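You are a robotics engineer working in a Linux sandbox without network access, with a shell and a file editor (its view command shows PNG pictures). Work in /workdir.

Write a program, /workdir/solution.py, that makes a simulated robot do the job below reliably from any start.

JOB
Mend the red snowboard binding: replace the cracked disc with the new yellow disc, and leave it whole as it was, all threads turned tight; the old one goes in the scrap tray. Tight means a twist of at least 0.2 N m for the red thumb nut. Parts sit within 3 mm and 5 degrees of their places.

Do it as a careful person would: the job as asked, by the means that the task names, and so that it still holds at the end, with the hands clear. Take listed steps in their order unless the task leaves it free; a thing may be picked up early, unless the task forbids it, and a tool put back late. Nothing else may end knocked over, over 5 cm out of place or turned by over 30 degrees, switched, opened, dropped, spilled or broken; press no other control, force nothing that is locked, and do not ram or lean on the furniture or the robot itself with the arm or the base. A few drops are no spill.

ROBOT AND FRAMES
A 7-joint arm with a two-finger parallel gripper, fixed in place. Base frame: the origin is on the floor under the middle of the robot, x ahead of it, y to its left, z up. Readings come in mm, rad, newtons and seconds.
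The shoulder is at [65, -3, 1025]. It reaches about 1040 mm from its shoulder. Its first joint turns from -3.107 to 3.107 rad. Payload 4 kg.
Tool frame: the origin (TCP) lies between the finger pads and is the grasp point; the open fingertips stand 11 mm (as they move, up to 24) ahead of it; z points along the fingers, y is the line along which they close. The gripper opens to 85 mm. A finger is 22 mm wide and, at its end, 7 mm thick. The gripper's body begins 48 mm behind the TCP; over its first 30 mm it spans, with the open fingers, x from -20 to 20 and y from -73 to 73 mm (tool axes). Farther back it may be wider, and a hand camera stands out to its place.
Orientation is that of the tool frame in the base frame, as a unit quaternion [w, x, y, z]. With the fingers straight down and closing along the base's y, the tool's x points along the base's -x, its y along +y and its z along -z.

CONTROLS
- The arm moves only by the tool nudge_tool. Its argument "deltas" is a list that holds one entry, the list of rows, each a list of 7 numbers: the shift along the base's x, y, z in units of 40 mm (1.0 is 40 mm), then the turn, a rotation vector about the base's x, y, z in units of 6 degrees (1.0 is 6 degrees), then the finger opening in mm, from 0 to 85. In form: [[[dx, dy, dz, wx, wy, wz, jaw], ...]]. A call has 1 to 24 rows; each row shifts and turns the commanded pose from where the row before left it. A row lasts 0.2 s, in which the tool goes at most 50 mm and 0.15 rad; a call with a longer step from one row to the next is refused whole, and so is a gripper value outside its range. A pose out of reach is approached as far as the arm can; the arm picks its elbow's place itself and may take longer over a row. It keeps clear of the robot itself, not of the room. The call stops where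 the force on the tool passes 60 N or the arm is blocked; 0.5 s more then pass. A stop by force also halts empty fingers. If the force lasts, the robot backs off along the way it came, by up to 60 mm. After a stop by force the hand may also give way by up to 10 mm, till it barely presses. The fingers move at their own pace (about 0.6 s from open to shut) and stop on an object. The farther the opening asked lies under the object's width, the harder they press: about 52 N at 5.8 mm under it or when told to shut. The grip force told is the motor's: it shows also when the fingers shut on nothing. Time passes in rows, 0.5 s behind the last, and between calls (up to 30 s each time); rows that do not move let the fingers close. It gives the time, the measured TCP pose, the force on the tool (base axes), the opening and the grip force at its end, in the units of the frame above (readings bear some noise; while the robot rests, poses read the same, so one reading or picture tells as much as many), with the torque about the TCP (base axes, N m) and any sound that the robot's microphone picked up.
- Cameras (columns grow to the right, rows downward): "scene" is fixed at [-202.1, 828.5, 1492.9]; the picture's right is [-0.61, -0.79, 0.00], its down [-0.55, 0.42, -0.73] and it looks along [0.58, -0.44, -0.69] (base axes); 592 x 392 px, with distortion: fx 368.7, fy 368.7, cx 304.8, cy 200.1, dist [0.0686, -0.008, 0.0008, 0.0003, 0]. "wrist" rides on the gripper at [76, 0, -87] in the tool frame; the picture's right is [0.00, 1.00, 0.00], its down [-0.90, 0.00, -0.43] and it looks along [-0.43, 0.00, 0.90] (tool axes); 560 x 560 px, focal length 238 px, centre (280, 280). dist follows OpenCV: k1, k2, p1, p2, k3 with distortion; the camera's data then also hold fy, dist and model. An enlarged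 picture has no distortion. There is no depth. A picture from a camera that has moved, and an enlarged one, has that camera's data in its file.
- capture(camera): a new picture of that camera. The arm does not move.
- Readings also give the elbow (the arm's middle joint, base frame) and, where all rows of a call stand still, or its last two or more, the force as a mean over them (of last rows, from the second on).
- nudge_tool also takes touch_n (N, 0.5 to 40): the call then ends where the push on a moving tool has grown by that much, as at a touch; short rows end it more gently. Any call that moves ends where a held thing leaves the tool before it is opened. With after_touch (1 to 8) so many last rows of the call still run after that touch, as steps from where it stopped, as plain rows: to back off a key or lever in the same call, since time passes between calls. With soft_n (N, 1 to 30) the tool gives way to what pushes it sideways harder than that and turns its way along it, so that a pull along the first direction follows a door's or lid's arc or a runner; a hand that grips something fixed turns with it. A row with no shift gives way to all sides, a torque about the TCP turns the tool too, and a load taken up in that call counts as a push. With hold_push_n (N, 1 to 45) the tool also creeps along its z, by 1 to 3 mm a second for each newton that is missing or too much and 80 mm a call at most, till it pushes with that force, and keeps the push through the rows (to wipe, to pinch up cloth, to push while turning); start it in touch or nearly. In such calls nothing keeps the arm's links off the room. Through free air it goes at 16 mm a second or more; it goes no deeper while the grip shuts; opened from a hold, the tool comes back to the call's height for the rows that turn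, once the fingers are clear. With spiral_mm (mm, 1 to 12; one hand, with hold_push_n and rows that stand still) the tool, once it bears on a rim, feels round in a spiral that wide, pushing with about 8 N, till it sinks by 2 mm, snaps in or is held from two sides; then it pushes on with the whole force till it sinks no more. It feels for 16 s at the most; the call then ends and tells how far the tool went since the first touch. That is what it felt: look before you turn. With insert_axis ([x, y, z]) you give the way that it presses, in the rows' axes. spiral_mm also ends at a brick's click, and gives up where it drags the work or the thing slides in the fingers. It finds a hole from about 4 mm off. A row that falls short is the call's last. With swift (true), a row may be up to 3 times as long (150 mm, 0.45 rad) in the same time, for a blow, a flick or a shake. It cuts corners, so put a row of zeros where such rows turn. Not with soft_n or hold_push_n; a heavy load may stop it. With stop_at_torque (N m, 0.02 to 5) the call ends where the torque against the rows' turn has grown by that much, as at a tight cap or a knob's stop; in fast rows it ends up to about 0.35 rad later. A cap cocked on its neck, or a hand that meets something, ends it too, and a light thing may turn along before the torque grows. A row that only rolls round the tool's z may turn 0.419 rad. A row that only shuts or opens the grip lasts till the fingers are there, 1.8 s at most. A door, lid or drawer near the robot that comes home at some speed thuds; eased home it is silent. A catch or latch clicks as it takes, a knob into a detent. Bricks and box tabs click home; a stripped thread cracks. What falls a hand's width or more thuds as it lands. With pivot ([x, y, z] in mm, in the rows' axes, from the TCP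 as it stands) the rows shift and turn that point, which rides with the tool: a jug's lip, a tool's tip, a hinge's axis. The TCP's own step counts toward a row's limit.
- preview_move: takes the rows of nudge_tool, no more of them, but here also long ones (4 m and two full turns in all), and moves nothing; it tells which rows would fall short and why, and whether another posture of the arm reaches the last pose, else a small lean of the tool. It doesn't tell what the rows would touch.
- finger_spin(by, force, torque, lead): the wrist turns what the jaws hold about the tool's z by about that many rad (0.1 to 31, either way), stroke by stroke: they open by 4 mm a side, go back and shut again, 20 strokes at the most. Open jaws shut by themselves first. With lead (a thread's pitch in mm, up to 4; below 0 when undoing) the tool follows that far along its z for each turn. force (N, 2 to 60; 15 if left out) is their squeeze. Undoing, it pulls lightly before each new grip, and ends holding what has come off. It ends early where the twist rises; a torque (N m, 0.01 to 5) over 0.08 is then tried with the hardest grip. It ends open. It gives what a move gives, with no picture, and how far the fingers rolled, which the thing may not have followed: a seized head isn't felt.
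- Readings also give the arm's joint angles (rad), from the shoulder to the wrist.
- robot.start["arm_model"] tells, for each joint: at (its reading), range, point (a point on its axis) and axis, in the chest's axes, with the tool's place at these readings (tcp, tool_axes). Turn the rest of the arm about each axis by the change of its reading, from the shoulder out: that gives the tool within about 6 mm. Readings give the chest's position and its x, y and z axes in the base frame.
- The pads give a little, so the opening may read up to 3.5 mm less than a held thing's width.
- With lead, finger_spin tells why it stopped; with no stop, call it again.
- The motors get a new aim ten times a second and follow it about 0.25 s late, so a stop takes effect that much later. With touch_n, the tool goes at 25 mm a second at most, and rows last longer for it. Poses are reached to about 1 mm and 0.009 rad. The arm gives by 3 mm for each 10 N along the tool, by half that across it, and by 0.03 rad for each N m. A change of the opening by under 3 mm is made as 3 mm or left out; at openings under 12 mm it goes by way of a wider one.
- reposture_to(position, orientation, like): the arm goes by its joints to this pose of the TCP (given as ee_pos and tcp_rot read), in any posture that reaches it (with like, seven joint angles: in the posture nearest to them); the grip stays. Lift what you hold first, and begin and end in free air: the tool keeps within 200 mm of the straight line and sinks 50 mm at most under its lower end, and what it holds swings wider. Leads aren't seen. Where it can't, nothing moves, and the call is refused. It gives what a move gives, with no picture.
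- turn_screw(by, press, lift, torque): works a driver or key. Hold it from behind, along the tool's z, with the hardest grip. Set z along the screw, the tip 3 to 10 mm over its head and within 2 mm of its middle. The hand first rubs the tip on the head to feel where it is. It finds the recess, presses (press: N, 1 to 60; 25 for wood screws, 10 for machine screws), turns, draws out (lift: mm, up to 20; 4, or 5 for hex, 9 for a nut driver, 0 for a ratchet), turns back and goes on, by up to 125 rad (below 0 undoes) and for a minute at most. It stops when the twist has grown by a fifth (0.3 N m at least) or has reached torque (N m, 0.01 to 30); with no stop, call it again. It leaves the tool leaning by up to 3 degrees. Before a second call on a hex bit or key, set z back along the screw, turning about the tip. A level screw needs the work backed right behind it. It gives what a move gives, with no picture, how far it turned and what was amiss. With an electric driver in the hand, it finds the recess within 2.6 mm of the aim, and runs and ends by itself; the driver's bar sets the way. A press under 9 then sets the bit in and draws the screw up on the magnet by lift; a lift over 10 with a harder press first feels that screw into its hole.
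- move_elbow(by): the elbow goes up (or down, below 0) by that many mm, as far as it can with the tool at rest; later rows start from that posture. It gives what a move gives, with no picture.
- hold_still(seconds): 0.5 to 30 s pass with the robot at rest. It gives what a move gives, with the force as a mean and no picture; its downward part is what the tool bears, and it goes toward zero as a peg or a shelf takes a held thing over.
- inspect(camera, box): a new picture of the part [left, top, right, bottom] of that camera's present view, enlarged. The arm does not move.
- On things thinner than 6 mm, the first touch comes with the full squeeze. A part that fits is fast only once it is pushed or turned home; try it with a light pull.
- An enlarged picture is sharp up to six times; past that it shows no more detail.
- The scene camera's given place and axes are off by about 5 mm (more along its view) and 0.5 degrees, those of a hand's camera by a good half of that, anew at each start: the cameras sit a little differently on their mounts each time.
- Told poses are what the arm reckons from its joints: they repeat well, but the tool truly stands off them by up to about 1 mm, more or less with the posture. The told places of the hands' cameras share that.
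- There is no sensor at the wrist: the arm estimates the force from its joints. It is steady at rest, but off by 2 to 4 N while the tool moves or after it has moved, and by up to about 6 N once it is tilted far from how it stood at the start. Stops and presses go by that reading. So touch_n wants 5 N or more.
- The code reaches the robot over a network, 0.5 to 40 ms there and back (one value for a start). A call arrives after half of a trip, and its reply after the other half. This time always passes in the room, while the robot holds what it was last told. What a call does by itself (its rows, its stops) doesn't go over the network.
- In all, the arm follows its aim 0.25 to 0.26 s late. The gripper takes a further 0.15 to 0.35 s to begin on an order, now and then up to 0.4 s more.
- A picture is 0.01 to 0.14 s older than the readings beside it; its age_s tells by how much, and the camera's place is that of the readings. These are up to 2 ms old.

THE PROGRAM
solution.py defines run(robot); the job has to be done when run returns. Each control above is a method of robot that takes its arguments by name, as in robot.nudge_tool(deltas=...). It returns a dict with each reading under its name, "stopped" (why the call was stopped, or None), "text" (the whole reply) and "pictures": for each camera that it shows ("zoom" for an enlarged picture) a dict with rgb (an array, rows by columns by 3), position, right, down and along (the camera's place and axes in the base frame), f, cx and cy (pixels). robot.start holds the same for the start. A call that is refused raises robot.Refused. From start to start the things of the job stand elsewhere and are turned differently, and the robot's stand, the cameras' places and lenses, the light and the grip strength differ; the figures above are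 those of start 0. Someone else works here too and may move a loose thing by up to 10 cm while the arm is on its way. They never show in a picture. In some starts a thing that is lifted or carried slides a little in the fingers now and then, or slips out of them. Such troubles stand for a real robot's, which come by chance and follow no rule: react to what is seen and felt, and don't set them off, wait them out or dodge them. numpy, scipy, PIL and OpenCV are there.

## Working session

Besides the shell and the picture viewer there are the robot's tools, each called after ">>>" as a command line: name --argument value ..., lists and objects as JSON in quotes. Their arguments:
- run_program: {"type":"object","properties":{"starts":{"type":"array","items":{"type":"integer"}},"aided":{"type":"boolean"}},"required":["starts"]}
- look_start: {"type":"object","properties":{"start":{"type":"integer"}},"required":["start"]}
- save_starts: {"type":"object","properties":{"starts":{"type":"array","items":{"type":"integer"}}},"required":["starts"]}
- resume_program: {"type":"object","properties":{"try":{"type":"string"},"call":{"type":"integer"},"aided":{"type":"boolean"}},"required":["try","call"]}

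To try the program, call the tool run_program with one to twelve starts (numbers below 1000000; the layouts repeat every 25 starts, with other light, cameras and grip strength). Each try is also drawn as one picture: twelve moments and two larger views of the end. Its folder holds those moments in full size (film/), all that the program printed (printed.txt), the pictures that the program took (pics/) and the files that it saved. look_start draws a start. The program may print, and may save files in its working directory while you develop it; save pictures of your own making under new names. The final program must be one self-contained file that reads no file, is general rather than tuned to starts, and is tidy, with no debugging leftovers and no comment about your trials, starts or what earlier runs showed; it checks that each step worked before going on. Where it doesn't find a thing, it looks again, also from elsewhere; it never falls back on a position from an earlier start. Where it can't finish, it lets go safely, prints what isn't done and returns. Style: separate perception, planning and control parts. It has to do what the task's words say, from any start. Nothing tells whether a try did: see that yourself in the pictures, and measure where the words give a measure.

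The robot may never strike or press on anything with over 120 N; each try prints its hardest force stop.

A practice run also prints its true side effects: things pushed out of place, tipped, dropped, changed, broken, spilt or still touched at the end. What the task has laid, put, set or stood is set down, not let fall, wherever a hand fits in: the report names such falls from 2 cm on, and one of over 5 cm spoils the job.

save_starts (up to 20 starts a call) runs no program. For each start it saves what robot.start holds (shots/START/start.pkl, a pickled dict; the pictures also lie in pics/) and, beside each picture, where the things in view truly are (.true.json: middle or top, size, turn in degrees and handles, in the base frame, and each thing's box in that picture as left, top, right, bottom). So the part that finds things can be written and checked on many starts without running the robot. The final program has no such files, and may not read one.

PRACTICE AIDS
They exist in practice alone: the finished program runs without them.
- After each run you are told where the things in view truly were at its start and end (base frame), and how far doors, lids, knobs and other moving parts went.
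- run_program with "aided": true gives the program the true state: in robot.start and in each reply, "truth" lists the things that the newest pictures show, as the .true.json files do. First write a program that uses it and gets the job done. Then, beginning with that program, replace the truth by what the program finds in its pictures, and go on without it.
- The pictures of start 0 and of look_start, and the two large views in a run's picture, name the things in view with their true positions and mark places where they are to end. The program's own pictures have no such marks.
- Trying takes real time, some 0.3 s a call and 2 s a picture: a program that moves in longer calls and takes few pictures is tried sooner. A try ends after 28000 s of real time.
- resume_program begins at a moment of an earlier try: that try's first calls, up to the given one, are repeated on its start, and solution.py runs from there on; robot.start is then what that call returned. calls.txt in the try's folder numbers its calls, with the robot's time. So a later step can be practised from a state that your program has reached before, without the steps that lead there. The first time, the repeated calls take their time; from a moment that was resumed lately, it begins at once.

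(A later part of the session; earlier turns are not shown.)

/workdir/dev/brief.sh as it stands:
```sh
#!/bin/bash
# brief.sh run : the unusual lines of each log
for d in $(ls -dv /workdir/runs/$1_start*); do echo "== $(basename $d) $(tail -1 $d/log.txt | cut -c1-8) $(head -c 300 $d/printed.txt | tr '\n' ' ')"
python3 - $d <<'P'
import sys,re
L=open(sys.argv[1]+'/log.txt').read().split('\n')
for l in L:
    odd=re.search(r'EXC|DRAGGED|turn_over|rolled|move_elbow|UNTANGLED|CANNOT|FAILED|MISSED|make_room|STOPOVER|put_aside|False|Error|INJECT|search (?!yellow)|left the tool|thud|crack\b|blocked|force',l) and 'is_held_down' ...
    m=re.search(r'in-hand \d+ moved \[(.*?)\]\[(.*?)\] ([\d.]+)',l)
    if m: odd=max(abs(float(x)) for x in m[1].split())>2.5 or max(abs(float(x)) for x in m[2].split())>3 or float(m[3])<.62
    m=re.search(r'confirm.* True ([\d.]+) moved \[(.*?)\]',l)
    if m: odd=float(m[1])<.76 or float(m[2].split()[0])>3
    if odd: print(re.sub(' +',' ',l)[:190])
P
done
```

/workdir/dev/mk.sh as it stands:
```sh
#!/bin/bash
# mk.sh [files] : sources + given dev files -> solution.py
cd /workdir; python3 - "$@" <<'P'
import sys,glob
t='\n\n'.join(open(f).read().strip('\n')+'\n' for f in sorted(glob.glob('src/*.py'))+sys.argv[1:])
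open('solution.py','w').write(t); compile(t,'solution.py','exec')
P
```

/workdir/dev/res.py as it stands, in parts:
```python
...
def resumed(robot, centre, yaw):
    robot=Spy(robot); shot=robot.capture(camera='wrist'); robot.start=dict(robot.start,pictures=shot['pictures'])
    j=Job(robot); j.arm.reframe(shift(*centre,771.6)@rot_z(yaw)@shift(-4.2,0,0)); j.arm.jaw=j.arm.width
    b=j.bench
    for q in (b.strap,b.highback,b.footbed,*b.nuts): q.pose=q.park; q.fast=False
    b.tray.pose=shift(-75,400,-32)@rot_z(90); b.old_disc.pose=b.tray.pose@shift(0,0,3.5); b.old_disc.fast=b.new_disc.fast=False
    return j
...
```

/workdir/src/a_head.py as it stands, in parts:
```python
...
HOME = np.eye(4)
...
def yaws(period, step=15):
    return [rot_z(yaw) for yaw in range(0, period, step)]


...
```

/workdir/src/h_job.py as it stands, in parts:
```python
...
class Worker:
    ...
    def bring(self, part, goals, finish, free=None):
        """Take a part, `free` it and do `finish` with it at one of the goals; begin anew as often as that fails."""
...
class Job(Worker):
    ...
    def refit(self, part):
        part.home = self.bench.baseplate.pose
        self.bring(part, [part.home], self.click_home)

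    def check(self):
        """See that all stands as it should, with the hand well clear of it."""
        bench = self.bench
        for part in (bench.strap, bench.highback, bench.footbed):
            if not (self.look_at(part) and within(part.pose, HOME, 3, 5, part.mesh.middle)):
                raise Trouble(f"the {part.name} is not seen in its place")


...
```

>>> run_program --starts '[3,5,6,8,10,12,22,118,117]' --aided true

```text
start 3: the program ran to its end; ended at 1552 s after 1036 calls; force stops 0; side effects: none; picture: runs/036_start3/film.png
truly, at the start (base frame, mm): red baseplate middle [519.0, 80.0, 788.0], turned -90.0 degrees; yellow disc middle [631.0, 568.0, 748.0], turned -154.0 degrees; red-striped footbed middle [520.0, 80.0, 792.0], turned -90.0 degrees; red highback middle [583.0, 80.0, 849.0], turned -90.0 degrees; red strap middle [480.0, 80.0, 829.0], turned -90.0 degrees; cracked disc middle [515.0, 80.0, 781.0], turned -90.0 degrees; bind scrap top [440.0, 480.0, 744.0], turned -90.0 degrees; blue strap middle [480.0, -240.0, 829.0], turned -90.0 degrees; blue highback middle [583.0, -240.0, 849.0], turned -90.0 degrees; blue-striped footbed middle [519.0, -240.0, 792.0], turned -90.0 degrees; green disc middle [515.0, -240.0, 781.0], turned -90.0 degrees; blue baseplate middle [519.0, -240.0, 788.0], turned -90.0 degrees
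truly, at the end (base frame, mm): red baseplate middle [519.0, 80.0, 788.0], turned -90.0 degrees; yellow disc middle [515.0, 79.0, 781.0], turned -89.0 degrees; red-striped footbed middle [519.0, 80.0, 792.0], turned -90.0 degrees; red highback middle [583.0, 80.0, 849.0], turned -90.0 degrees; red strap middle [480.0, 80.0, 829.0], turned -90.0 degrees; cracked disc middle [441.0, 480.0, 752.0], turned -30.0 degrees; bind scrap top [440.0, 480.0, 744.0], turned -90.0 degrees; blue strap middle [480.0, -240.0, 829.0], turned -90.0 degrees; blue highback middle [583.0, -240.0, 849.0], turned -90.0 degrees; blue-striped footbed middle [519.0, -240.0, 792.0], turned -90.0 degrees; blue baseplate middle [519.0, -240.0, 788.0], turned -90.0 degrees; green disc middle [515.0, -240.0, 781.0], turned -90.0 degrees
The binding is mended and the cracked disc lies in the scrap tray.
real 4085 cpu 311

start 5: the program ran to its end; ended at 1441 s after 1050 calls; force stops 0; side effects: none; picture: runs/036_start5/film.png
truly, at the start (base frame, mm): red baseplate middle [381.0, 494.0, 788.0], turned -45.0 degrees; yellow disc middle [213.0, 836.0, 748.0], turned 109.0 degrees; red-striped footbed middle [381.0, 495.0, 792.0], turned -45.0 degrees; red highback middle [426.0, 540.0, 849.0], turned -45.0 degrees; red strap middle [353.0, 467.0, 829.0], turned -45.0 degrees; cracked disc middle [378.0, 492.0, 781.0], turned -45.0 degrees; bind scrap top [42.0, 721.0, 744.0], turned -45.0 degrees; blue strap middle [580.0, 241.0, 829.0], turned -45.0 degrees; blue-striped footbed middle [608.0, 268.0, 792.0], turned -45.0 degrees; blue highback middle [653.0, 313.0, 849.0], turned -45.0 degrees; green disc middle [605.0, 265.0, 781.0], turned -45.0 degrees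; blue baseplate middle [607.0, 268.0, 788.0], turned -45.0 degrees
truly, at the end (base frame, mm): red baseplate middle [381.0, 494.0, 788.0], turned -45.0 degrees; yellow disc middle [379.0, 491.0, 781.0], turned 135.0 degrees; red-striped footbed middle [381.0, 495.0, 792.0], turned -45.0 degrees; red highback middle [426.0, 540.0, 849.0], turned -45.0 degrees; red strap middle [353.0, 467.0, 829.0], turned -45.0 degrees; cracked disc middle [42.0, 723.0, 752.0], turned 15.0 degrees; bind scrap top [42.0, 721.0, 744.0], turned -45.0 degrees; blue strap middle [580.0, 241.0, 829.0], turned -45.0 degrees; blue highback middle [653.0, 313.0, 849.0], turned -45.0 degrees; blue-striped footbed middle [608.0, 268.0, 792.0], turned -45.0 degrees; blue baseplate middle [607.0, 268.0, 788.0], turned -45.0 degrees; green disc middle [605.0, 265.0, 781.0], turned -45.0 degrees
The binding is mended and the cracked disc lies in the scrap tray.
real 3908 cpu 349

start 6: the program ran to its end; ended at 827 s after 604 calls; force stops 0; side effects: none; picture: runs/036_start6/film.png
truly, at the start (base frame, mm): red baseplate middle [487.0, 459.0, 788.0], turned -45.0 degrees; yellow disc middle [380.0, 792.0, 748.0], turned -98.0 degrees; red-striped footbed middle [487.0, 459.0, 792.0], turned -45.0 degrees; red highback middle [532.0, 504.0, 849.0], turned -45.0 degrees; red strap middle [460.0, 431.0, 829.0], turned -45.0 degrees; cracked disc middle [484.0, 456.0, 781.0], turned -45.0 degrees; bind scrap top [204.0, 701.0, 744.0], turned 140.0 degrees
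truly, at the end (base frame, mm): red baseplate middle [487.0, 459.0, 788.0], turned -45.0 degrees; yellow disc middle [484.0, 456.0, 781.0], turned -45.0 degrees; red thumb nut middle [614.0, 325.0, 777.0], turned 36.0 degrees; red thumb nut middle [570.0, 371.0, 777.0], turned 37.0 degrees; red-striped footbed middle [393.0, 555.0, 786.0], turned -45.0 degrees; red highback middle [537.0, 283.0, 815.0], turned -44.0 degrees; red strap middle [643.0, 390.0, 811.0], turned -45.0 degrees; cracked disc middle [203.0, 702.0, 752.0], turned -10.0 degrees; bind scrap top [204.0, 701.0, 744.0], turned 140.0 degrees; blue highback middle [759.0, 278.0, 849.0], turned -45.0 degrees; blue strap middle [686.0, 205.0, 829.0], turned -45.0 degrees; blue-striped footbed middle [714.0, 233.0, 792.0], turned -45.0 degrees; blue baseplate middle [713.0, 233.0, 788.0], turned -45.0 degrees; green disc middle [711.0, 230.0, 781.0], turned -45.0 degrees; leaflet middle [648.0, 815.0, 873.0], turned -52.0 degrees
Stopped: the strap could not be brought to its place. Not done: harness; harness; tighten a thumb nut; tighten a thumb nut; see how the baseplate lies; click the footbed home; click the highback home; click the strap home; check the mended binding; last look.
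real 2007 cpu 100

start 8: the program ran to its end; ended at 1067 s after 758 calls; force stops 0; side effects: none; picture: runs/036_start8/film.png
truly, at the start (base frame, mm): red baseplate middle [452.0, 424.0, 788.0], turned -45.0 degrees; yellow disc middle [265.0, 786.0, 748.0], turned 152.0 degrees; red-striped footbed middle [452.0, 424.0, 792.0], turned -45.0 degrees; red highback middle [497.0, 469.0, 849.0], turned -45.0 degrees; red strap middle [424.0, 396.0, 829.0], turned -45.0 degrees; cracked disc middle [449.0, 421.0, 781.0], turned -45.0 degrees; bind scrap top [113.0, 651.0, 744.0], turned -45.0 degrees
truly, at the end (base frame, mm): red baseplate middle [452.0, 424.0, 788.0], turned -45.0 degrees; yellow disc middle [449.0, 421.0, 781.0], turned 135.0 degrees; red-striped footbed middle [452.0, 424.0, 792.0], turned -45.0 degrees; red highback middle [497.0, 469.0, 849.0], turned -45.0 degrees; red strap middle [424.0, 396.0, 829.0], turned -45.0 degrees; cracked disc middle [113.0, 649.0, 752.0], turned -15.0 degrees; bind scrap top [113.0, 651.0, 744.0], turned -45.0 degrees; blue strap middle [651.0, 170.0, 829.0], turned -45.0 degrees; blue highback middle [723.0, 243.0, 849.0], turned -45.0 degrees; blue-striped footbed middle [678.0, 198.0, 792.0], turned -45.0 degrees; blue baseplate middle [678.0, 197.0, 788.0], turned -45.0 degrees; green disc middle [675.0, 195.0, 781.0], turned -45.0 degrees; leaflet middle [704.0, 683.0, 873.0], turned -33.0 degrees
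The binding is mended and the cracked disc lies in the scrap tray.
real 2594 cpu 117

start 10: the program ran to its end; ended at 1155 s after 811 calls; force stops 0; side effects: none; picture: runs/036_start10/film.png
truly, at the start (base frame, mm): red baseplate middle [416.0, 459.0, 788.0], turned -45.0 degrees; yellow disc middle [306.0, 799.0, 748.0], turned -36.0 degrees; red-striped footbed middle [417.0, 459.0, 792.0], turned -45.0 degrees; red highback middle [462.0, 504.0, 849.0], turned -45.0 degrees; red strap middle [389.0, 431.0, 829.0], turned -45.0 degrees; cracked disc middle [414.0, 456.0, 781.0], turned -45.0 degrees; bind scrap top [78.0, 686.0, 744.0], turned -45.0 degrees; scrap tray middle [78.0, 686.0, 752.0], turned -45.0 degrees
truly, at the end (base frame, mm): red baseplate middle [417.0, 459.0, 788.0], turned -45.0 degrees; yellow disc middle [414.0, 456.0, 781.0], turned -45.0 degrees; red-striped footbed middle [417.0, 459.0, 792.0], turned -45.0 degrees; red highback middle [462.0, 504.0, 849.0], turned -45.0 degrees; red strap middle [389.0, 431.0, 829.0], turned -45.0 degrees; cracked disc middle [79.0, 686.0, 752.0], turned -15.0 degrees; bind scrap top [78.0, 686.0, 744.0], turned -45.0 degrees; blue strap middle [615.0, 205.0, 829.0], turned -45.0 degrees; blue highback middle [688.0, 278.0, 849.0], turned -45.0 degrees; blue-striped footbed middle [643.0, 233.0, 792.0], turned -45.0 degrees; blue baseplate middle [643.0, 233.0, 788.0], turned -45.0 degrees; green disc middle [640.0, 230.0, 781.0], turned -45.0 degrees; leaflet middle [680.0, 729.0, 873.0], turned -36.0 degrees
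The binding is mended and the cracked disc lies in the scrap tray.
real 2954 cpu 135

start 12: the program ran to its end; ended at 1213 s after 849 calls; force stops 0; side effects: none; picture: runs/036_start12/film.png
truly, at the start (base frame, mm): red baseplate middle [416.0, 459.0, 788.0], turned -45.0 degrees; yellow disc middle [202.0, 873.0, 748.0], turned -110.0 degrees; red-striped footbed middle [417.0, 459.0, 792.0], turned -45.0 degrees; red highback middle [462.0, 504.0, 849.0], turned -45.0 degrees; red strap middle [389.0, 431.0, 829.0], turned -45.0 degrees; cracked disc middle [414.0, 456.0, 781.0], turned -45.0 degrees; bind scrap top [78.0, 686.0, 744.0], turned -45.0 degrees; blue strap middle [615.0, 205.0, 829.0], turned -45.0 degrees
truly, at the end (base frame, mm): red baseplate middle [416.0, 459.0, 788.0], turned -45.0 degrees; yellow disc middle [413.0, 456.0, 781.0], turned -44.0 degrees; red-striped footbed middle [417.0, 459.0, 792.0], turned -45.0 degrees; red highback middle [462.0, 504.0, 849.0], turned -45.0 degrees; red strap middle [389.0, 431.0, 829.0], turned -45.0 degrees; cracked disc middle [77.0, 686.0, 752.0], turned -15.0 degrees; bind scrap top [78.0, 686.0, 744.0], turned -45.0 degrees; blue strap middle [615.0, 205.0, 829.0], turned -45.0 degrees; blue highback middle [688.0, 278.0, 849.0], turned -45.0 degrees; blue-striped footbed middle [643.0, 233.0, 792.0], turned -45.0 degrees; blue baseplate middle [643.0, 233.0, 788.0], turned -45.0 degrees; green disc middle [640.0, 230.0, 781.0], turned -45.0 degrees; leaflet middle [525.0, 754.0, 873.0], turned -55.0 degrees
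The binding is mended and the cracked disc lies in the scrap tray.
real 3009 cpu 212

start 22: the program ran to its end; ended at 1030 s after 750 calls; force stops 0; side effects: none; picture: runs/036_start22/film.png
truly, at the start (base frame, mm): red baseplate middle [452.0, 494.0, 788.0], turned -45.0 degrees; yellow disc middle [310.0, 798.0, 748.0], turned 91.0 degrees; red-striped footbed middle [452.0, 495.0, 792.0], turned -45.0 degrees; red highback middle [497.0, 540.0, 849.0], turned -45.0 degrees; red strap middle [424.0, 467.0, 829.0], turned -45.0 degrees; cracked disc middle [449.0, 491.0, 781.0], turned -45.0 degrees; bind scrap top [113.0, 721.0, 744.0], turned -45.0 degrees; blue strap middle [651.0, 240.0, 829.0], turned -45.0 degrees; blue-striped footbed middle [678.0, 268.0, 792.0], turned -45.0 degrees; green disc middle [675.0, 265.0, 781.0], turned -45.0 degrees; blue highback middle [723.0, 313.0, 849.0], turned -45.0 degrees; blue baseplate middle [678.0, 268.0, 788.0], turned -45.0 degrees
truly, at the end (base frame, mm): red baseplate middle [452.0, 494.0, 788.0], turned -45.0 degrees; yellow disc middle [450.0, 492.0, 781.0], turned 134.0 degrees; red-striped footbed middle [452.0, 495.0, 792.0], turned -45.0 degrees; red highback middle [497.0, 540.0, 849.0], turned -45.0 degrees; red strap middle [424.0, 467.0, 829.0], turned -45.0 degrees; cracked disc middle [114.0, 722.0, 752.0], turned -15.0 degrees; bind scrap top [113.0, 721.0, 744.0], turned -45.0 degrees; blue strap middle [651.0, 240.0, 829.0], turned -45.0 degrees; blue highback middle [723.0, 313.0, 849.0], turned -45.0 degrees; blue-striped footbed middle [678.0, 268.0, 792.0], turned -45.0 degrees; blue baseplate middle [678.0, 268.0, 788.0], turned -45.0 degrees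; green disc middle [675.0, 265.0, 781.0], turned -45.0 degrees
The binding is mended and the cracked disc lies in the scrap tray.
real 2508 cpu 64

start 118: the program ran to its end; ended at 1003 s after 714 calls; force stops 0; side effects: none; picture: runs/036_start118/film.png
truly, at the start (base frame, mm): red baseplate middle [452.0, 494.0, 788.0], turned -45.0 degrees; yellow disc middle [264.0, 777.0, 748.0], turned 70.0 degrees; red-striped footbed middle [452.0, 495.0, 792.0], turned -45.0 degrees; red highback middle [497.0, 540.0, 849.0], turned -45.0 degrees; red strap middle [424.0, 467.0, 829.0], turned -45.0 degrees; cracked disc middle [449.0, 492.0, 781.0], turned -45.0 degrees; bind scrap top [113.0, 721.0, 744.0], turned -45.0 degrees
truly, at the end (base frame, mm): red baseplate middle [452.0, 494.0, 788.0], turned -45.0 degrees; yellow disc middle [449.0, 491.0, 781.0], turned 134.0 degrees; red-striped footbed middle [452.0, 495.0, 792.0], turned -45.0 degrees; red highback middle [497.0, 540.0, 849.0], turned -45.0 degrees; red strap middle [424.0, 467.0, 829.0], turned -45.0 degrees; cracked disc middle [112.0, 722.0, 752.0], turned -15.0 degrees; bind scrap top [113.0, 721.0, 744.0], turned -45.0 degrees; blue strap middle [650.0, 241.0, 829.0], turned -45.0 degrees; blue highback middle [723.0, 314.0, 849.0], turned -45.0 degrees; leaflet middle [612.0, 724.0, 873.0], turned -51.0 degrees; blue-striped footbed middle [678.0, 268.0, 792.0], turned -45.0 degrees; blue baseplate middle [678.0, 268.0, 788.0], turned -45.0 degrees; green disc middle [675.0, 265.0, 781.0], turned -45.0 degrees
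The binding is mended and the cracked disc lies in the scrap tray.
real 2467 cpu 61

start 117: the program ran to its end; ended at 1045 s after 752 calls; force stops 0; side effects: none; picture: runs/036_start117/film.png
truly, at the start (base frame, mm): red baseplate middle [452.0, 494.0, 788.0], turned -45.0 degrees; yellow disc middle [292.0, 778.0, 748.0], turned -64.0 degrees; red-striped footbed middle [452.0, 495.0, 792.0], turned -45.0 degrees; red highback middle [497.0, 540.0, 849.0], turned -45.0 degrees; red strap middle [424.0, 467.0, 829.0], turned -45.0 degrees; cracked disc middle [449.0, 491.0, 781.0], turned -45.0 degrees; bind scrap top [113.0, 721.0, 744.0], turned -45.0 degrees; blue strap middle [651.0, 240.0, 829.0], turned -45.0 degrees; blue-striped footbed middle [678.0, 268.0, 792.0], turned -45.0 degrees
truly, at the end (base frame, mm): red baseplate middle [452.0, 494.0, 788.0], turned -45.0 degrees; yellow disc middle [448.0, 491.0, 781.0], turned -45.0 degrees; red-striped footbed middle [452.0, 495.0, 792.0], turned -45.0 degrees; red highback middle [497.0, 540.0, 849.0], turned -45.0 degrees; red strap middle [424.0, 467.0, 829.0], turned -45.0 degrees; cracked disc middle [112.0, 721.0, 752.0], turned -15.0 degrees; bind scrap top [113.0, 721.0, 744.0], turned -45.0 degrees; blue strap middle [651.0, 240.0, 829.0], turned -45.0 degrees; blue highback middle [723.0, 313.0, 849.0], turned -45.0 degrees; blue-striped footbed middle [678.0, 268.0, 792.0], turned -45.0 degrees; blue baseplate middle [678.0, 268.0, 788.0], turned -45.0 degrees; green disc middle [675.0, 265.0, 781.0], turned -45.0 degrees; leaflet middle [570.0, 831.0, 873.0], turned -45.0 degrees
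The binding is mended and the cracked disc lies in the scrap tray.
real 2624 cpu 59
```

```bash
cd /workdir; dev/brief.sh 036 | grep -v -E 'move_elbow|fingers rolled' | cut -c1-200 | head -220
```

```text
== 036_start3 [1550] c The binding is mended and the cracked disc lies in the scrap tray. real 4085 cpu 311 
[19] UNTANGLED [ -4. 16. 1. 76. -0. 26. -160.] p=[ 247.5 -146.8 502. ] l=[ -6. -62.] f=-166 F=[-1. 1. 1.] w=85.2
[534] INJECT no thread
[534] INJECT no thread
[534] INJECT no thread
[534] turn_over
[582] rolled p=[ -7.8 121.6 67.5] l=[54. 9.] f=100 F=[-1. -1. 2.] w=34.5 [-18. 54. -19. 97. -46. 57. 139.] [90]
[582] INJECT left on edge
[588] confirm thumb nut 055 False 0.17 moved [4. 1.5] [ -9.2 132.3 29.7][ 0.1 -0.1 40.9] TRUTH-err [-1.7 -3.2 -7.1] dyaw 29.2 tilt 0.0/90
[588] search thumb nut
[600] screw_on FAILED
[600] STOPOVER thumb nut [ -9.8 144.1 41.6][ 90.1 -15.6 30.8] -> ('[ -9.3 139.2 41.4][ 43.6 -20.2 8.8]', '[ 6.3 17.2 5. ][ 83.7 58.6 -83.7]', 2) 72s
[647] in-hand 062 moved [ 2.5 -0.3 -2.8][ 0.3 -1.8 -0.4] 0.91
[650] in-hand 063 moved [-2.3 0.2 2.9][-0.4 1.3 0.1] 0.93
[658] confirm thumb nut 065 False 0.0 moved [0. 0.] [ -9.3 139.2 41.4][ 43.6 -20.2 8.8] TRUTH-err [-0.7 -6.5 10. ] dyaw -32.5 tilt 48.0/180
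[662] confirm thumb nut 066 False 0.48 moved [6.5 2.3] [ -8.2 145.6 41.1][ 43.7 -19.3 11. ] TRUTH-err [-0.7 -6.5 10. ] dyaw -32.5 tilt 48.0/180
[662] search thumb nut
[674] set_down FAILED p=[-11.9 145.4 131.9] l=[ 6. -1.] f=82 F=[-0. 0. 0.] w=85.2
[722] ! stopped in row 17: the held thing left the tool
[722] EXC in travel Slipped() p=[20.9 16.6 67.7] l=[ 0. -0.] f=154 F=[-2. -0. -2.] w=0.0
[724] search thumb nut
[815] start_thread FAILED
[844] start_thread FAILED
[873] start_thread FAILED
[873] turn_over
[881] confirm footbed 086 True 0.9 moved [3.4 0.2] [ -3.8 136.8 -4.6][ 0. -0.5 0. ] TRUTH-err [-0.4 0.6 0.1] dyaw -0.1 tilt 0.5/0
[920] rolled p=[-11. 120.6 67.6] l=[54. 10.] f=100 F=[-2. 1. 1.] w=34.5 [-20. 54. -23. 97. -43. 55. 136.] [90]
[945] rolled p=[-11.2 121.5 67. ] l=[54. 9.] f=100 F=[-2. 2. -1.] w=34.5 [-20. 55. -23. 97. -43. 55. 137.] [0]
[951] screw_on FAILED
[1189] ! stopped in row 4: the held thing left the tool
[1189] EXC in travel Slipped() p=[ -0.7 -184.7 90.8] l=[ 0. -0.] f=-12 F=[-1. 1. 1.] w=0.0
[1191] search thumb nut
== 036_start5 [1438] c The binding is mended and the cracked disc lies in the scrap tray. real 3908 cpu 349 
[671] INJECT no thread
[671] INJECT no thread
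[671] INJECT no thread
[671] turn_over
[717] rolled p=[-20.2 147.5 67.6] l=[-42. -35.] f=-50 F=[ 0. -3. 1.] w=33.6 [ 108. 64. 28. 70. 33. 62. -117.] [90, 0]
[717] INJECT left on edge
[723] confirm thumb nut 058 False 0.17 moved [5.1 2.5] [-15.8 138.2 29.4][-0.1 -0.1 41.7] TRUTH-err [ 1.2 2.9 -6.9] dyaw -1.0 tilt 0.1/90
[723] search thumb nut
[736] screw_on FAILED
[736] STOPOVER thumb nut [ -9.2 128.9 40.3][-85.8 -31.6 31.2] -> ('[ -7.5 131.6 41.1][-85.8 -31.6 31.2]', '[ 0.5 -15.7 5. ][-90. -1.6 1.6]', 1) 99s
[789] STOPOVER thumb nut [ -9. 130.7 41.4][-85.9 -31.5 31. ] -> ('[-11.5 139.1 41.3][ -6.2 69.6 -156.3]', '[ 3.2 -18.1 5. ][-76.6 64.3 76.6]', 2) 99s
[851] confirm thumb nut 072 False 0.0 moved [0. 0.] [-11.5 139.1 41.3][ -6.2 69.6 -156.3] TRUTH-err [ 0.1 -9. 10.4] dyaw 18.5 tilt 48.0/180
[856] confirm thumb nut 073 False 0.11 moved [5.1 2.9] [ -9.7 144. 41.2][ -4.5 70.7 -158.9] TRUTH-err [ 0.1 -9. 10.4] dyaw 18.5 tilt 48.0/180
[856] search thumb nut
[867] set_down FAILED p=[-11.8 147.7 135.5] l=[ 6. -1.] f=81 F=[-1. -3. 1.] w=84.8
[949] start_thread FAILED
[976] start_thread FAILED
[1025] start_thread FAILED
[1025] turn_over
[1072] rolled p=[-19.3 146.5 67.2] l=[-42. -35.] f=-50 F=[-1. -2. 2.] w=34.4 [ 109. 64. 29. 70. 32. 62. -116.] [90, 0]
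[1096] rolled p=[-19.4 145.6 67.5] l=[-42. -35.] f=-50 F=[ 1. -2. 2.] w=34.4 [ 109. 64. 30. 70. 31. 62. -116.] [0, 0]
[1102] screw_on FAILED
[1126] in-hand 097 moved [ 0.2 0.2 -2.9][ 0.6 -0.7 -2. ] 0.94
== 036_start6 [827]    Stopped: the strap could not be brought to its place. Not done: harness; harness; tighten a thumb nut; tighten a thumb nut; see how the baseplate lies; click the footbed home; c
[519] INJECT push strap
[519] STOPOVER strap [ 106.1 -160.1 -18.1][ 0.2 0.1 -0.2] -> ('[ 34.7 135.2 -18. ][ 0.2 0.1 -0.2]', '[-34.8 1.3 89.8][119.3 119.3 -15.7]', 26) 4s
[555] STOPOVER strap [ 34.6 134.6 -17.8][-0.2 -0.2 -0.1] -> ('[ 100.1 -160.3 -17.9][-0.2 -0.2 -0.1]', '[-34.8 0. 90. ][127.3 127.3 0. ]', 13) 4s
[586] STOPOVER strap [ 99.4 -161.8 -17.9][ 0.1 -0.1 0.3] -> ('[ 34.9 135.3 -18.1][ 0.1 -0.1 0.3]', '[-34.8 1.3 89.8][119.3 119.3 -15.7]', 24) 5s
[614] STOPOVER strap [ 35.2 134.1 -17.9][-0.3 -0.2 0.3] -> ('[ 100.1 -160.2 -17.7][-0.3 -0.2 0.3]', '[-34.8 0. 90. ][127.3 127.3 0. ]', 13) 3s
[645] STOPOVER strap [ 101.2 -159.5 -17.5][-0. -0.1 -0.1] -> ('[ 35. 134.9 -18.1][-0. -0.1 -0.1]', '[-34.8 1.3 89.8][119.3 119.3 -15.7]', 25) 5s
[674] STOPOVER strap [ 34.8 135.4 -18.1][-0.2 -0.2 -0.1] -> ('[ 100.1 -160.3 -17.8][-0.2 -0.2 -0.1]', '[-34.8 0. 90. ][127.3 127.3 0. ]', 13) 6s
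[705] STOPOVER strap [ 100.9 -160.8 -17.7][-0. -0.1 -0.4] -> ('[ 34.9 134.7 -18.1][-0. -0.1 -0.4]', '[-34.8 1.3 89.8][119.3 119.3 -15.7]', 25) 4s
[736] STOPOVER strap [ 36.2 134.4 -17.7][-0.3 -0.2 -0.1] -> ('[ 100.2 -160.4 -17.6][-0.3 -0.2 -0.1]', '[-34.8 0. 90. ][127.3 127.3 0. ]', 13) 3s
[766] STOPOVER strap [ 100.2 -160.8 -17.7][-0.4 -0.2 -0. ] -> ('[ 35.1 134.5 -17.6][-0.4 -0.2 -0. ]', '[-34.8 0. 90. ][127.3 127.3 0. ]', 13) 7s
[794] STOPOVER strap [ 36.1 133.7 -17.7][-0.8 -0.1 -0.1] -> ('[ 100. -160.9 -17.3][-0.8 -0.1 -0.1]', '[-34.8 0. 90. ][127.3 127.3 0. ]', 13) 5s
[823] EXC in bring Trouble('the strap could not be brought to its place') p=[ 65. -157.1 117. ] l=[-1. 0.] f=90 F=[-1. 1. 1.] w=62.1
== 036_start8 [1064] c The binding is mended and the cracked disc lies in the scrap tray. real 2594 cpu 117 
[121] INJECT drop highback p=[ -13.4 -143.6 172.9] l=[23. -5.] f=62 F=[ 3. -0. -0.] w=20.0
[121] EXC in set_down Slipped() p=[ -13.4 -143.6 172.9] l=[23. -5.] f=62 F=[ 3. -0. -0.] w=20.0
[124] search highback
[138] STOPOVER highback [ -38.9 -123.9 115.5][-27.7 76.5 38. ] -> ('[-163.2 128. -35.5][0. 0. 0.]', '[59.2 61.4 70.6][150.3 -51.5 47.5]', 7) 4s
[185] in-hand 021 moved [ 0.7 -2.4 1.8][-6.4 -0.3 4.8] 0.83
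== 036_start10 [1152] c The binding is mended and the cracked disc lies in the scrap tray. real 2954 cpu 135 
[894] INJECT drop highback p=[ 5.5 -125.1 173.3] l=[24. -4.] f=63 F=[-0. -0. 0.] w=20.0
[894] EXC in click_home Slipped() p=[ 5.5 -125.1 173.3] l=[24. -4.] f=63 F=[-0. -0. 0.] w=20.0
[896] search highback
[909] STOPOVER highback [-104.4 -180.6 83.5][-6.1 80.9 13.2] -> ('[ -63.9 -248.2 83.5][-27.4 78.2 37.9]', '[46.9 64.6 55.9][137.4 -26.5 92.7]', 1) 7s
[909] make_room highback
[970] STOPOVER highback [-104.4 -180.6 83.5][-6.1 80.9 13.2] -> ('[ -63.9 -248.2 83.5][-27.4 78.2 37.9]', '[49. 63.8 59.6][151. -29.1 73.6]', 1) 6s
[1006] STOPOVER highback [ -64.3 -248.1 83.3][-27.3 78. 38. ] -> ('[-163.2 128. -35.5][0. 0. 0.]', '[56.7 63.3 67.6][139. -47. 66.4]', 9) 6s
[1027] in-hand 082 moved [-0.1 -3.6 0.5][-8.9 1. 3.5] 0.82
== 036_start12 [1210] c The binding is mended and the cracked disc lies in the scrap tray. real 3009 cpu 212 
[476] INJECT drop yellow disc p=[146.7 124.6 57.2] l=[ 14. -32.] f=25 F=[-1. -1. -1.] w=85.2
[476] EXC in seat Slipped() p=[146.7 124.6 57.2] l=[ 14. -32.] f=25 F=[-1. -1. -1.] w=85.2
[573] INJECT drop thumb nut p=[ 13.3 -55.6 68.8] l=[ 0. -0.] f=91 F=[-1. -1. 0.] w=39.3
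[573] EXC in start_thread Slipped() p=[ 13.3 -55.6 68.8] l=[ 0. -0.] f=91 F=[-1. -1. 0.] w=39.3
[575] search thumb nut
[591] STOPOVER thumb nut [ 9.5 -75.1 0. ][ 0.1 -0. 91.3] -> None 59s
[591] make_room thumb nut
[655] STOPOVER thumb nut [ 9.5 -75.1 0. ][ 0.1 -0. 91.3] -> None 74s
[655] make_room thumb nut
[705] confirm thumb nut 061 True 0.95 moved [4.5 6.7] [ 6. -90.2 0.9][-0.1 -0. 97.5] TRUTH-err [ 0.7 -0.1 0.6] dyaw 27.6 tilt 0.1/0
[705] DRAGGED [ 6. -90.2 0.9][-0.1 -0. 91.5] TRUTH-err [ 0.7 -0.1 0.6] dyaw 27.6 tilt 0.1/0
[1010] STOPOVER footbed [ 0.2 135.4 -4.6][ 0. -0.2 0.1] -> None 1s
[1010] make_room footbed
== 036_start22 [1028] c The binding is mended and the cracked disc lies in the scrap tray. real 2508 cpu 64 
[285] ! stopped in row 4: the held thing left the tool
[285] EXC in travel Slipped() p=[ -0.8 -121.1 38.6] l=[-0. -1.] f=-1 F=[ 0. 1. -1.] w=0.0
[288] search thumb nut
[988] in-hand 076 moved [0.1 0. 3.7][-0.1 0.1 -0.1] 0.97
== 036_start117 [1042] c The binding is mended and the cracked disc lies in the scrap tray. real 2624 cpu 59 
[458] STOPOVER yellow disc [ 92.4 313.6 -32.2][ -0.4 0.3 -18.9] -> None 2s
[458] make_room yellow disc
[477] DRAGGED [102.1 331.4 -31.7][ -0.2 0.1 -18.8] TRUTH-err [0.2 0.6 0.2] dyaw 0.2 tilt 0.2/0
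== 036_start118 [1000] c The binding is mended and the cracked disc lies in the scrap tray. real 2467 cpu 61 
[458] STOPOVER yellow disc [ 70.3 332.8 -32.4][ -0.1 0.1 -65.3] -> None 3s
[458] make_room yellow disc
[480] DRAGGED [ 99.1 340.3 -31.9][ -0. 0. -65.2] TRUTH-err [ 0.4 0.5 -0.2] dyaw -0.4 tilt 0.0/0
```

```bash
cd /workdir; grep -n -v -E 'move_elbow|fingers rolled' runs/035_start118/log.txt | tail -45 | cut -c1-190; cat dev/res.py; tail -3 runs/035_start118/calls.txt | cut -c1-150
```

```text
157:[665]      ! stopped in row 5: F touch
158:[665]   feel 6.4 p=[24.8 -0.5 51.2] l=[-0.  0.] f=-77 F=[ 0. -2.  2.] w=0.0
159:[666]  screw_on True
160:[666] bring thumb nut
161:[670]   confirm thumb nut 048 False 0.0 moved [0. 0.] [ -0.1 -183.9  0.2][-0.1 0.  0.6] 
162:[670]   search thumb nut
163:[673]    spots 049 [[203.0, -2.0, -10.0], [334.0, 75.0, -10.0]]
165:[686]    recognise 050 [203.  -2. -10.] [203.5 -11.2  2.2][ 0. -0.1 35.3] 0.32 5s
166:[686]    recognise 051 [203.  -2. -10.] [194.  -8.4 -1.9][ 2.  80.7 -32.4] 0.25 6s
167:[686]    recognise 052 [203.  -2. -10.] [187.8 -11.1  7.6][-70.7 57.8 -95.5] 0.35 4s
168:[720]    spots 053 [[68.0, -179.0, -10.0], [208.0, -3.0, -10.0]]
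169:[731]    recognise 054 [  62. -179.    5.] [ 67.7 -189.2  15. ][0. 0. 8.5] 0.0 4s
170:[731]    recognise 055 [  62. -179.    5.] [ 59. -189.3  14.4][-113.6  -8.2 -129.3] 0.0 5s
171:[731]    recognise 056 [  62. -179.    5.] [ 59.2 -188.4  12.5][-104.9  7.6 -121.8] 0.0 5s
172:[764]    spots 057 [[241.0, 232.0, -10.0], [297.0, 218.0, -10.0]]
175:[779]    sag 45 [ 36.  78. -52.  35.   8.  47.  63.] p=[195.  158.6  98.8] l=[ 43. -25.] f=60 F=[-1. -1. -0.] w=85.2
176:[779]    recognise 058 [241. 232. -10.] [251.1 209.7 -25.4][ -0.  -0. 117.8] 0.06 5s
177:[779]    recognise 059 [241. 232. -10.] [247.5 209.3 -17.3][-94.9 -58.5 68.2] 0.08 5s
178:[779]    recognise 060 [241. 232. -10.] [237.6 214.4 -33.8][-107.9 -18. -131.4] 0.07 3s
179:[813]    spots 061 [[260.0, 206.0, -10.0], [203.0, -11.0, -10.0], [335.0, -1.0, -10.0]]
181:[827]    sag 51 [ 32.  77. -58.  34.  15.  51.  59.] p=[202.1 118.1 134.3] l=[ 43. -27.] f=58 F=[ 0.  0. -1.] w=85.2
182:[828]    recognise 062 [260. 206. -10.] [242.6 198.1 -19.7][ -0.1 -0. 107.9] 0.17 5s
183:[828]    recognise 063 [260. 206. -10.] [235.2 196.  -3. ][ -39.4  68.6 -116.2] 0.28 6s
184:[828]    recognise 064 [260. 206. -10.] [235.3 196.3 -2.8][ 30.  57.3 -17.8] 0.27 5s
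185:[866]    spots 065 [[57.0, -172.0, -10.0]]
186:[871]    spots 066 [[67.0, -196.0, -10.0], [273.0, 181.0, -10.0], [207.0, -20.0, -10.0]]
188:[886]    recognise 067 [207. -20. -10.] [203.1 -12.1  3.5][-0.1 -0.2 82.9] 0.32 6s
189:[886]    recognise 068 [207. -20. -10.] [202.1 -11.2 -1.1][-97.7 -45.3 62.2] 0.24 6s
190:[886]    recognise 069 [207. -20. -10.] [193.3 -7.7 -3.5][88.4 25.3 83.6] 0.24 5s
192:[928]    sag 28 [ 34.  75. -43.  31.  -3.  52.  65.] p=[213.6  98.2 133.5] l=[ 42. -28.] f=56 F=[-0. -0. -2.] w=85.2
193:[930]    recognise 070 [273. 181. -10.] [250.6 181.9  5.3][-0.  0. 70.5] 0.11 5s
194:[930]    recognise 071 [273. 181. -10.] [252.8 184.7 11.3][  1.2 -141.8  61.8] 0.11 4s
195:[930]    recognise 072 [273. 181. -10.] [250. 178.4 11.4][-22.  85.5 151.1] 0.11 3s
196:[963]    spots 073 [[254.0, 186.0, -10.0], [201.0, -17.0, -10.0], [331.0, 85.0, -10.0], [320.0, -61.0, -10.0]]
197:[970]    recognise 074 [320. -61. -10.] [321.2 -47.2 52.2][0. 0. 0.] 0.0 3s
198:[970]    recognise 075 [320. -61. -10.] [320.4 -47.2 52.3][0. 9.6 0. ] 0.0 2s
199:[970]    recognise 076 [320. -61. -10.] [320.4 -47.2 52.3][0. 9.6 0. ] 0.0 2s
201:[1012]    recognise 077 [254. 186. -10.] [238.7 174.2 24.9][ -0.  -0. 101.3] 0.26 6s
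202:[1012]    recognise 078 [254. 186. -10.] [231.1 175.4 35.1][-88.2  5.9 -67.5] 0.28 6s
203:[1012]    recognise 079 [254. 186. -10.] [231.2 175.5 34. ][-79.6 29.9 -41.5] 0.3 5s
204:[1046]    spots 080 [[265.0, 153.0, -10.0]]
205:[1059]    recognise 081 [265. 153. -10.] [264.8 156.6 -53.7][ 0. 0. 80.] 0.0 3s
206:[1059]    recognise 082 [265. 153. -10.] [260.1 151.4 -18.7][-24.5 98.  94. ] 0.0 3s
207:[1059]    recognise 083 [265. 153. -10.] [260.1 151.4 -18.7][ -64.6 -82.8 -103.5] 0.0 4s
208:[1059]   EXC in search Trouble('the thumb nut is nowhere to be found') p=[202.5  70.2 134.8] l=[ 41. -29.] f=55 F=[-1. -1. -0.] w=85.2
# ---- practice only: rebuild the job's state at a resumed moment from the truth
def resumed(robot, centre, yaw):
    robot=Spy(robot); shot=robot.capture(camera='wrist'); robot.start=dict(robot.start,pictures=shot['pictures'])
    j=Job(robot); j.arm.reframe(shift(*centre,771.6)@rot_z(yaw)@shift(-4.2,0,0)); j.arm.jaw=j.arm.width
    b=j.bench
    for q in (b.strap,b.highback,b.footbed,*b.nuts): q.pose=q.park; q.fast=False
    b.tray.pose=shift(-75,400,-32)@rot_z(90); b.old_disc.pose=b.tray.pose@shift(0,0,3.5); b.old_disc.fast=b.new_disc.fast=False
    return j
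def seen(j,name,cam='scene'):
    j.arm.robot.capture(camera=cam)
    out=[(apply(inv(j.arm.frame),x['centre']),x['yaw']+90-heading(j.arm.frame[:3,0]),x.get('tilt')) for x in DBG['truth'] if x['name'].startswith(name)]
    return out or (seen(j,name,'wrist') if cam=='scene' else [])
541 1058.8 s nudge_tool
542 1058.9 s inspect
543 1092.8 s nudge_tool
```

```bash
cd /workdir; awk '$2>655 && $2<675' runs/035_start118/calls.txt; cat dev/e8.py; grep -n -E 'calibrate|tray' runs/035_start118/log.txt | head; ls runs/035_start118 | head -30
```

```text
410 659.6 s finger_spin
411 660.8 s nudge_tool
412 662.2 s nudge_tool
413 662.2 s preview_move
414 663.5 s nudge_tool
415 665.3 s nudge_tool
416 666.3 s nudge_tool
417 666.5 s preview_move
418 669.8 s nudge_tool
419 670.5 s nudge_tool
420 670.5 s inspect
421 670.6 s preview_move
422 672.6 s nudge_tool
423 673.3 s nudge_tool
424 673.3 s capture
425 674.0 s preview_move

trace(Job,'roll_nut',lambda s,r,*a:say('rolled',state(),np.degrees(s.arm.reply['joint angles']).round(),[(c.round(1),t) for c,y,t in seen(s,'red thumb','wrist')]))
def run(robot):
    j=resumed(robot,(452,494),45); a=j.arm; b=j.bench
    b.new_disc.pose=shift(48,264.5,-32.5)@rot_z(85)
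    a.move(backed(a.aim,80)); n=b.nuts[0]
    for k in range(3):
        t0=a.reply['time_s']; say('FLIP',k)
        try: j.bring(n,[n.home@t for t in yaws(360,30)],lambda goal:j.turn_over() or True)
        except Trouble as e: print('trouble',e); break
        print(k,round(a.reply['time_s']-t0),[(c.round(),t) for c,y,t in seen(j,'red thumb','wrist')],pp(n.pose))
4:[22] calibrate 003 [ 2.4 3.1 -3.2][-0. -0. -0.] 0.97 post [-622.  -75.  252.] z 772.57 TRUTH-err [0.  0.8 1. ] dyaw -0.2 tilt 0.0/0
7:[30] calibrate 004 [-0.1 -0. -1.4][ 0. -0. -0.] 0.96 post [-622.  -75.  254.] z 771.2 TRUTH-err [-0.1  0.8 -0.4] dyaw -0.2 tilt 0.0/0
8:[30] find_tray
11:[39] tray [-76.8 400.6 -32.3][-0.1 -0.3 90.1] TRUTH-err [-0.5  1.5  6.5] dyaw -0.1 tilt 0.3/None
97:[438]  confirm scrap tray 030 True 0.97 moved [1.2 0.1] [-76.5 399.5 -32.4][-0.2 -0.3 90. ] TRUTH-err [-0.2  0.3  6.4] dyaw -0.2 tilt 0.3/None
105:[448] confirm scrap tray 033 True 0.97 moved [0.5 0.2] [-76.4 399.9 -32.7][-0.3 -0.6 90. ] TRUTH-err [-0.2  0.8  6.2] dyaw -0.2 tilt 0.6/None
001_spots.jpg
001_spots.pkl
002_rec.jpg
002_rec.pkl
003_cal.jpg
003_cal.pkl
004_cal.jpg
004_cal.pkl
005_spots.jpg
005_spots.pkl
006_rec.jpg
006_rec.pkl
007_spots.jpg
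007_spots.pkl
008_rec.jpg
008_rec.pkl
009_hand.jpg
009_hand.pkl
010_hand.jpg
010_hand.pkl
011_hand.jpg
011_hand.pkl
012_conf.jpg
012_conf.pkl
013_hand.jpg
013_hand.pkl
014_hand.jpg
014_hand.pkl
015_hand.jpg
015_hand.pkl
```

```bash
cd /workdir; cat > dev/e9.py <<'E'
def run(robot):
    j=resumed(robot,(452,494),45); a=j.arm; b=j.bench
    b.new_disc.pose=HOME; b.nuts[0].pose=b.nuts[0].home; b.nuts[0].fast=True
    n=b.nuts[1]
    try:
        j.bring(n,[n.home@t for t in yaws(360,30)],j.screw_on,j.unscrew)
        b.baseplate.sighting=(HOME,HOME)
        for p in (b.footbed,b.highback,b.strap): j.refit(p)
        j.check(); print('done')
    except Trouble as e: print('trouble',e)
E
dev/mk.sh dev/dbg.py dev/res.py dev/e9.py
```

```text
(no output)
```

>>> resume_program --try "035_start118" --call 419 --aided true

```text
start 118: the program ran to its end; ended at 1604 s after 435 calls; force stops 0; side effects: none; picture: runs/037_start118/film.png
truly, at the start (base frame, mm): red baseplate middle [452.0, 494.0, 788.0], turned -45.0 degrees; yellow disc middle [264.0, 777.0, 748.0], turned 70.0 degrees; red-striped footbed middle [452.0, 495.0, 792.0], turned -45.0 degrees; red highback middle [497.0, 540.0, 849.0], turned -45.0 degrees; red strap middle [424.0, 467.0, 829.0], turned -45.0 degrees; cracked disc middle [449.0, 492.0, 781.0], turned -45.0 degrees; bind scrap top [113.0, 721.0, 744.0], turned -45.0 degrees
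truly, at the end (base frame, mm): red baseplate middle [452.0, 494.0, 788.0], turned -45.0 degrees; yellow disc middle [449.0, 491.0, 781.0], turned 134.0 degrees; red thumb nut middle [431.0, 474.0, 800.0], turned -167.0 degrees; red thumb nut middle [467.0, 509.0, 794.0], turned -177.0 degrees; red-striped footbed middle [357.0, 591.0, 786.0], turned -45.0 degrees; red highback middle [501.0, 319.0, 815.0], turned -45.0 degrees; red strap middle [356.0, 585.0, 811.0], turned -45.0 degrees; cracked disc middle [112.0, 724.0, 752.0], turned -15.0 degrees; bind scrap top [113.0, 721.0, 744.0], turned -45.0 degrees; leaflet middle [613.0, 726.0, 873.0], turned -50.0 degrees; blue strap middle [650.0, 241.0, 829.0], turned -45.0 degrees; blue-striped footbed middle [678.0, 268.0, 792.0], turned -45.0 degrees; green disc middle [675.0, 265.0, 781.0], turned -45.0 degrees; blue baseplate middle [678.0, 268.0, 788.0], turned -45.0 degrees; blue highback middle [723.0, 314.0, 849.0], turned -45.0 degrees; scrap tray middle [113.0, 721.0, 752.0], turned -45.0 degrees
trouble the thumb nut could not be brought to its place
```

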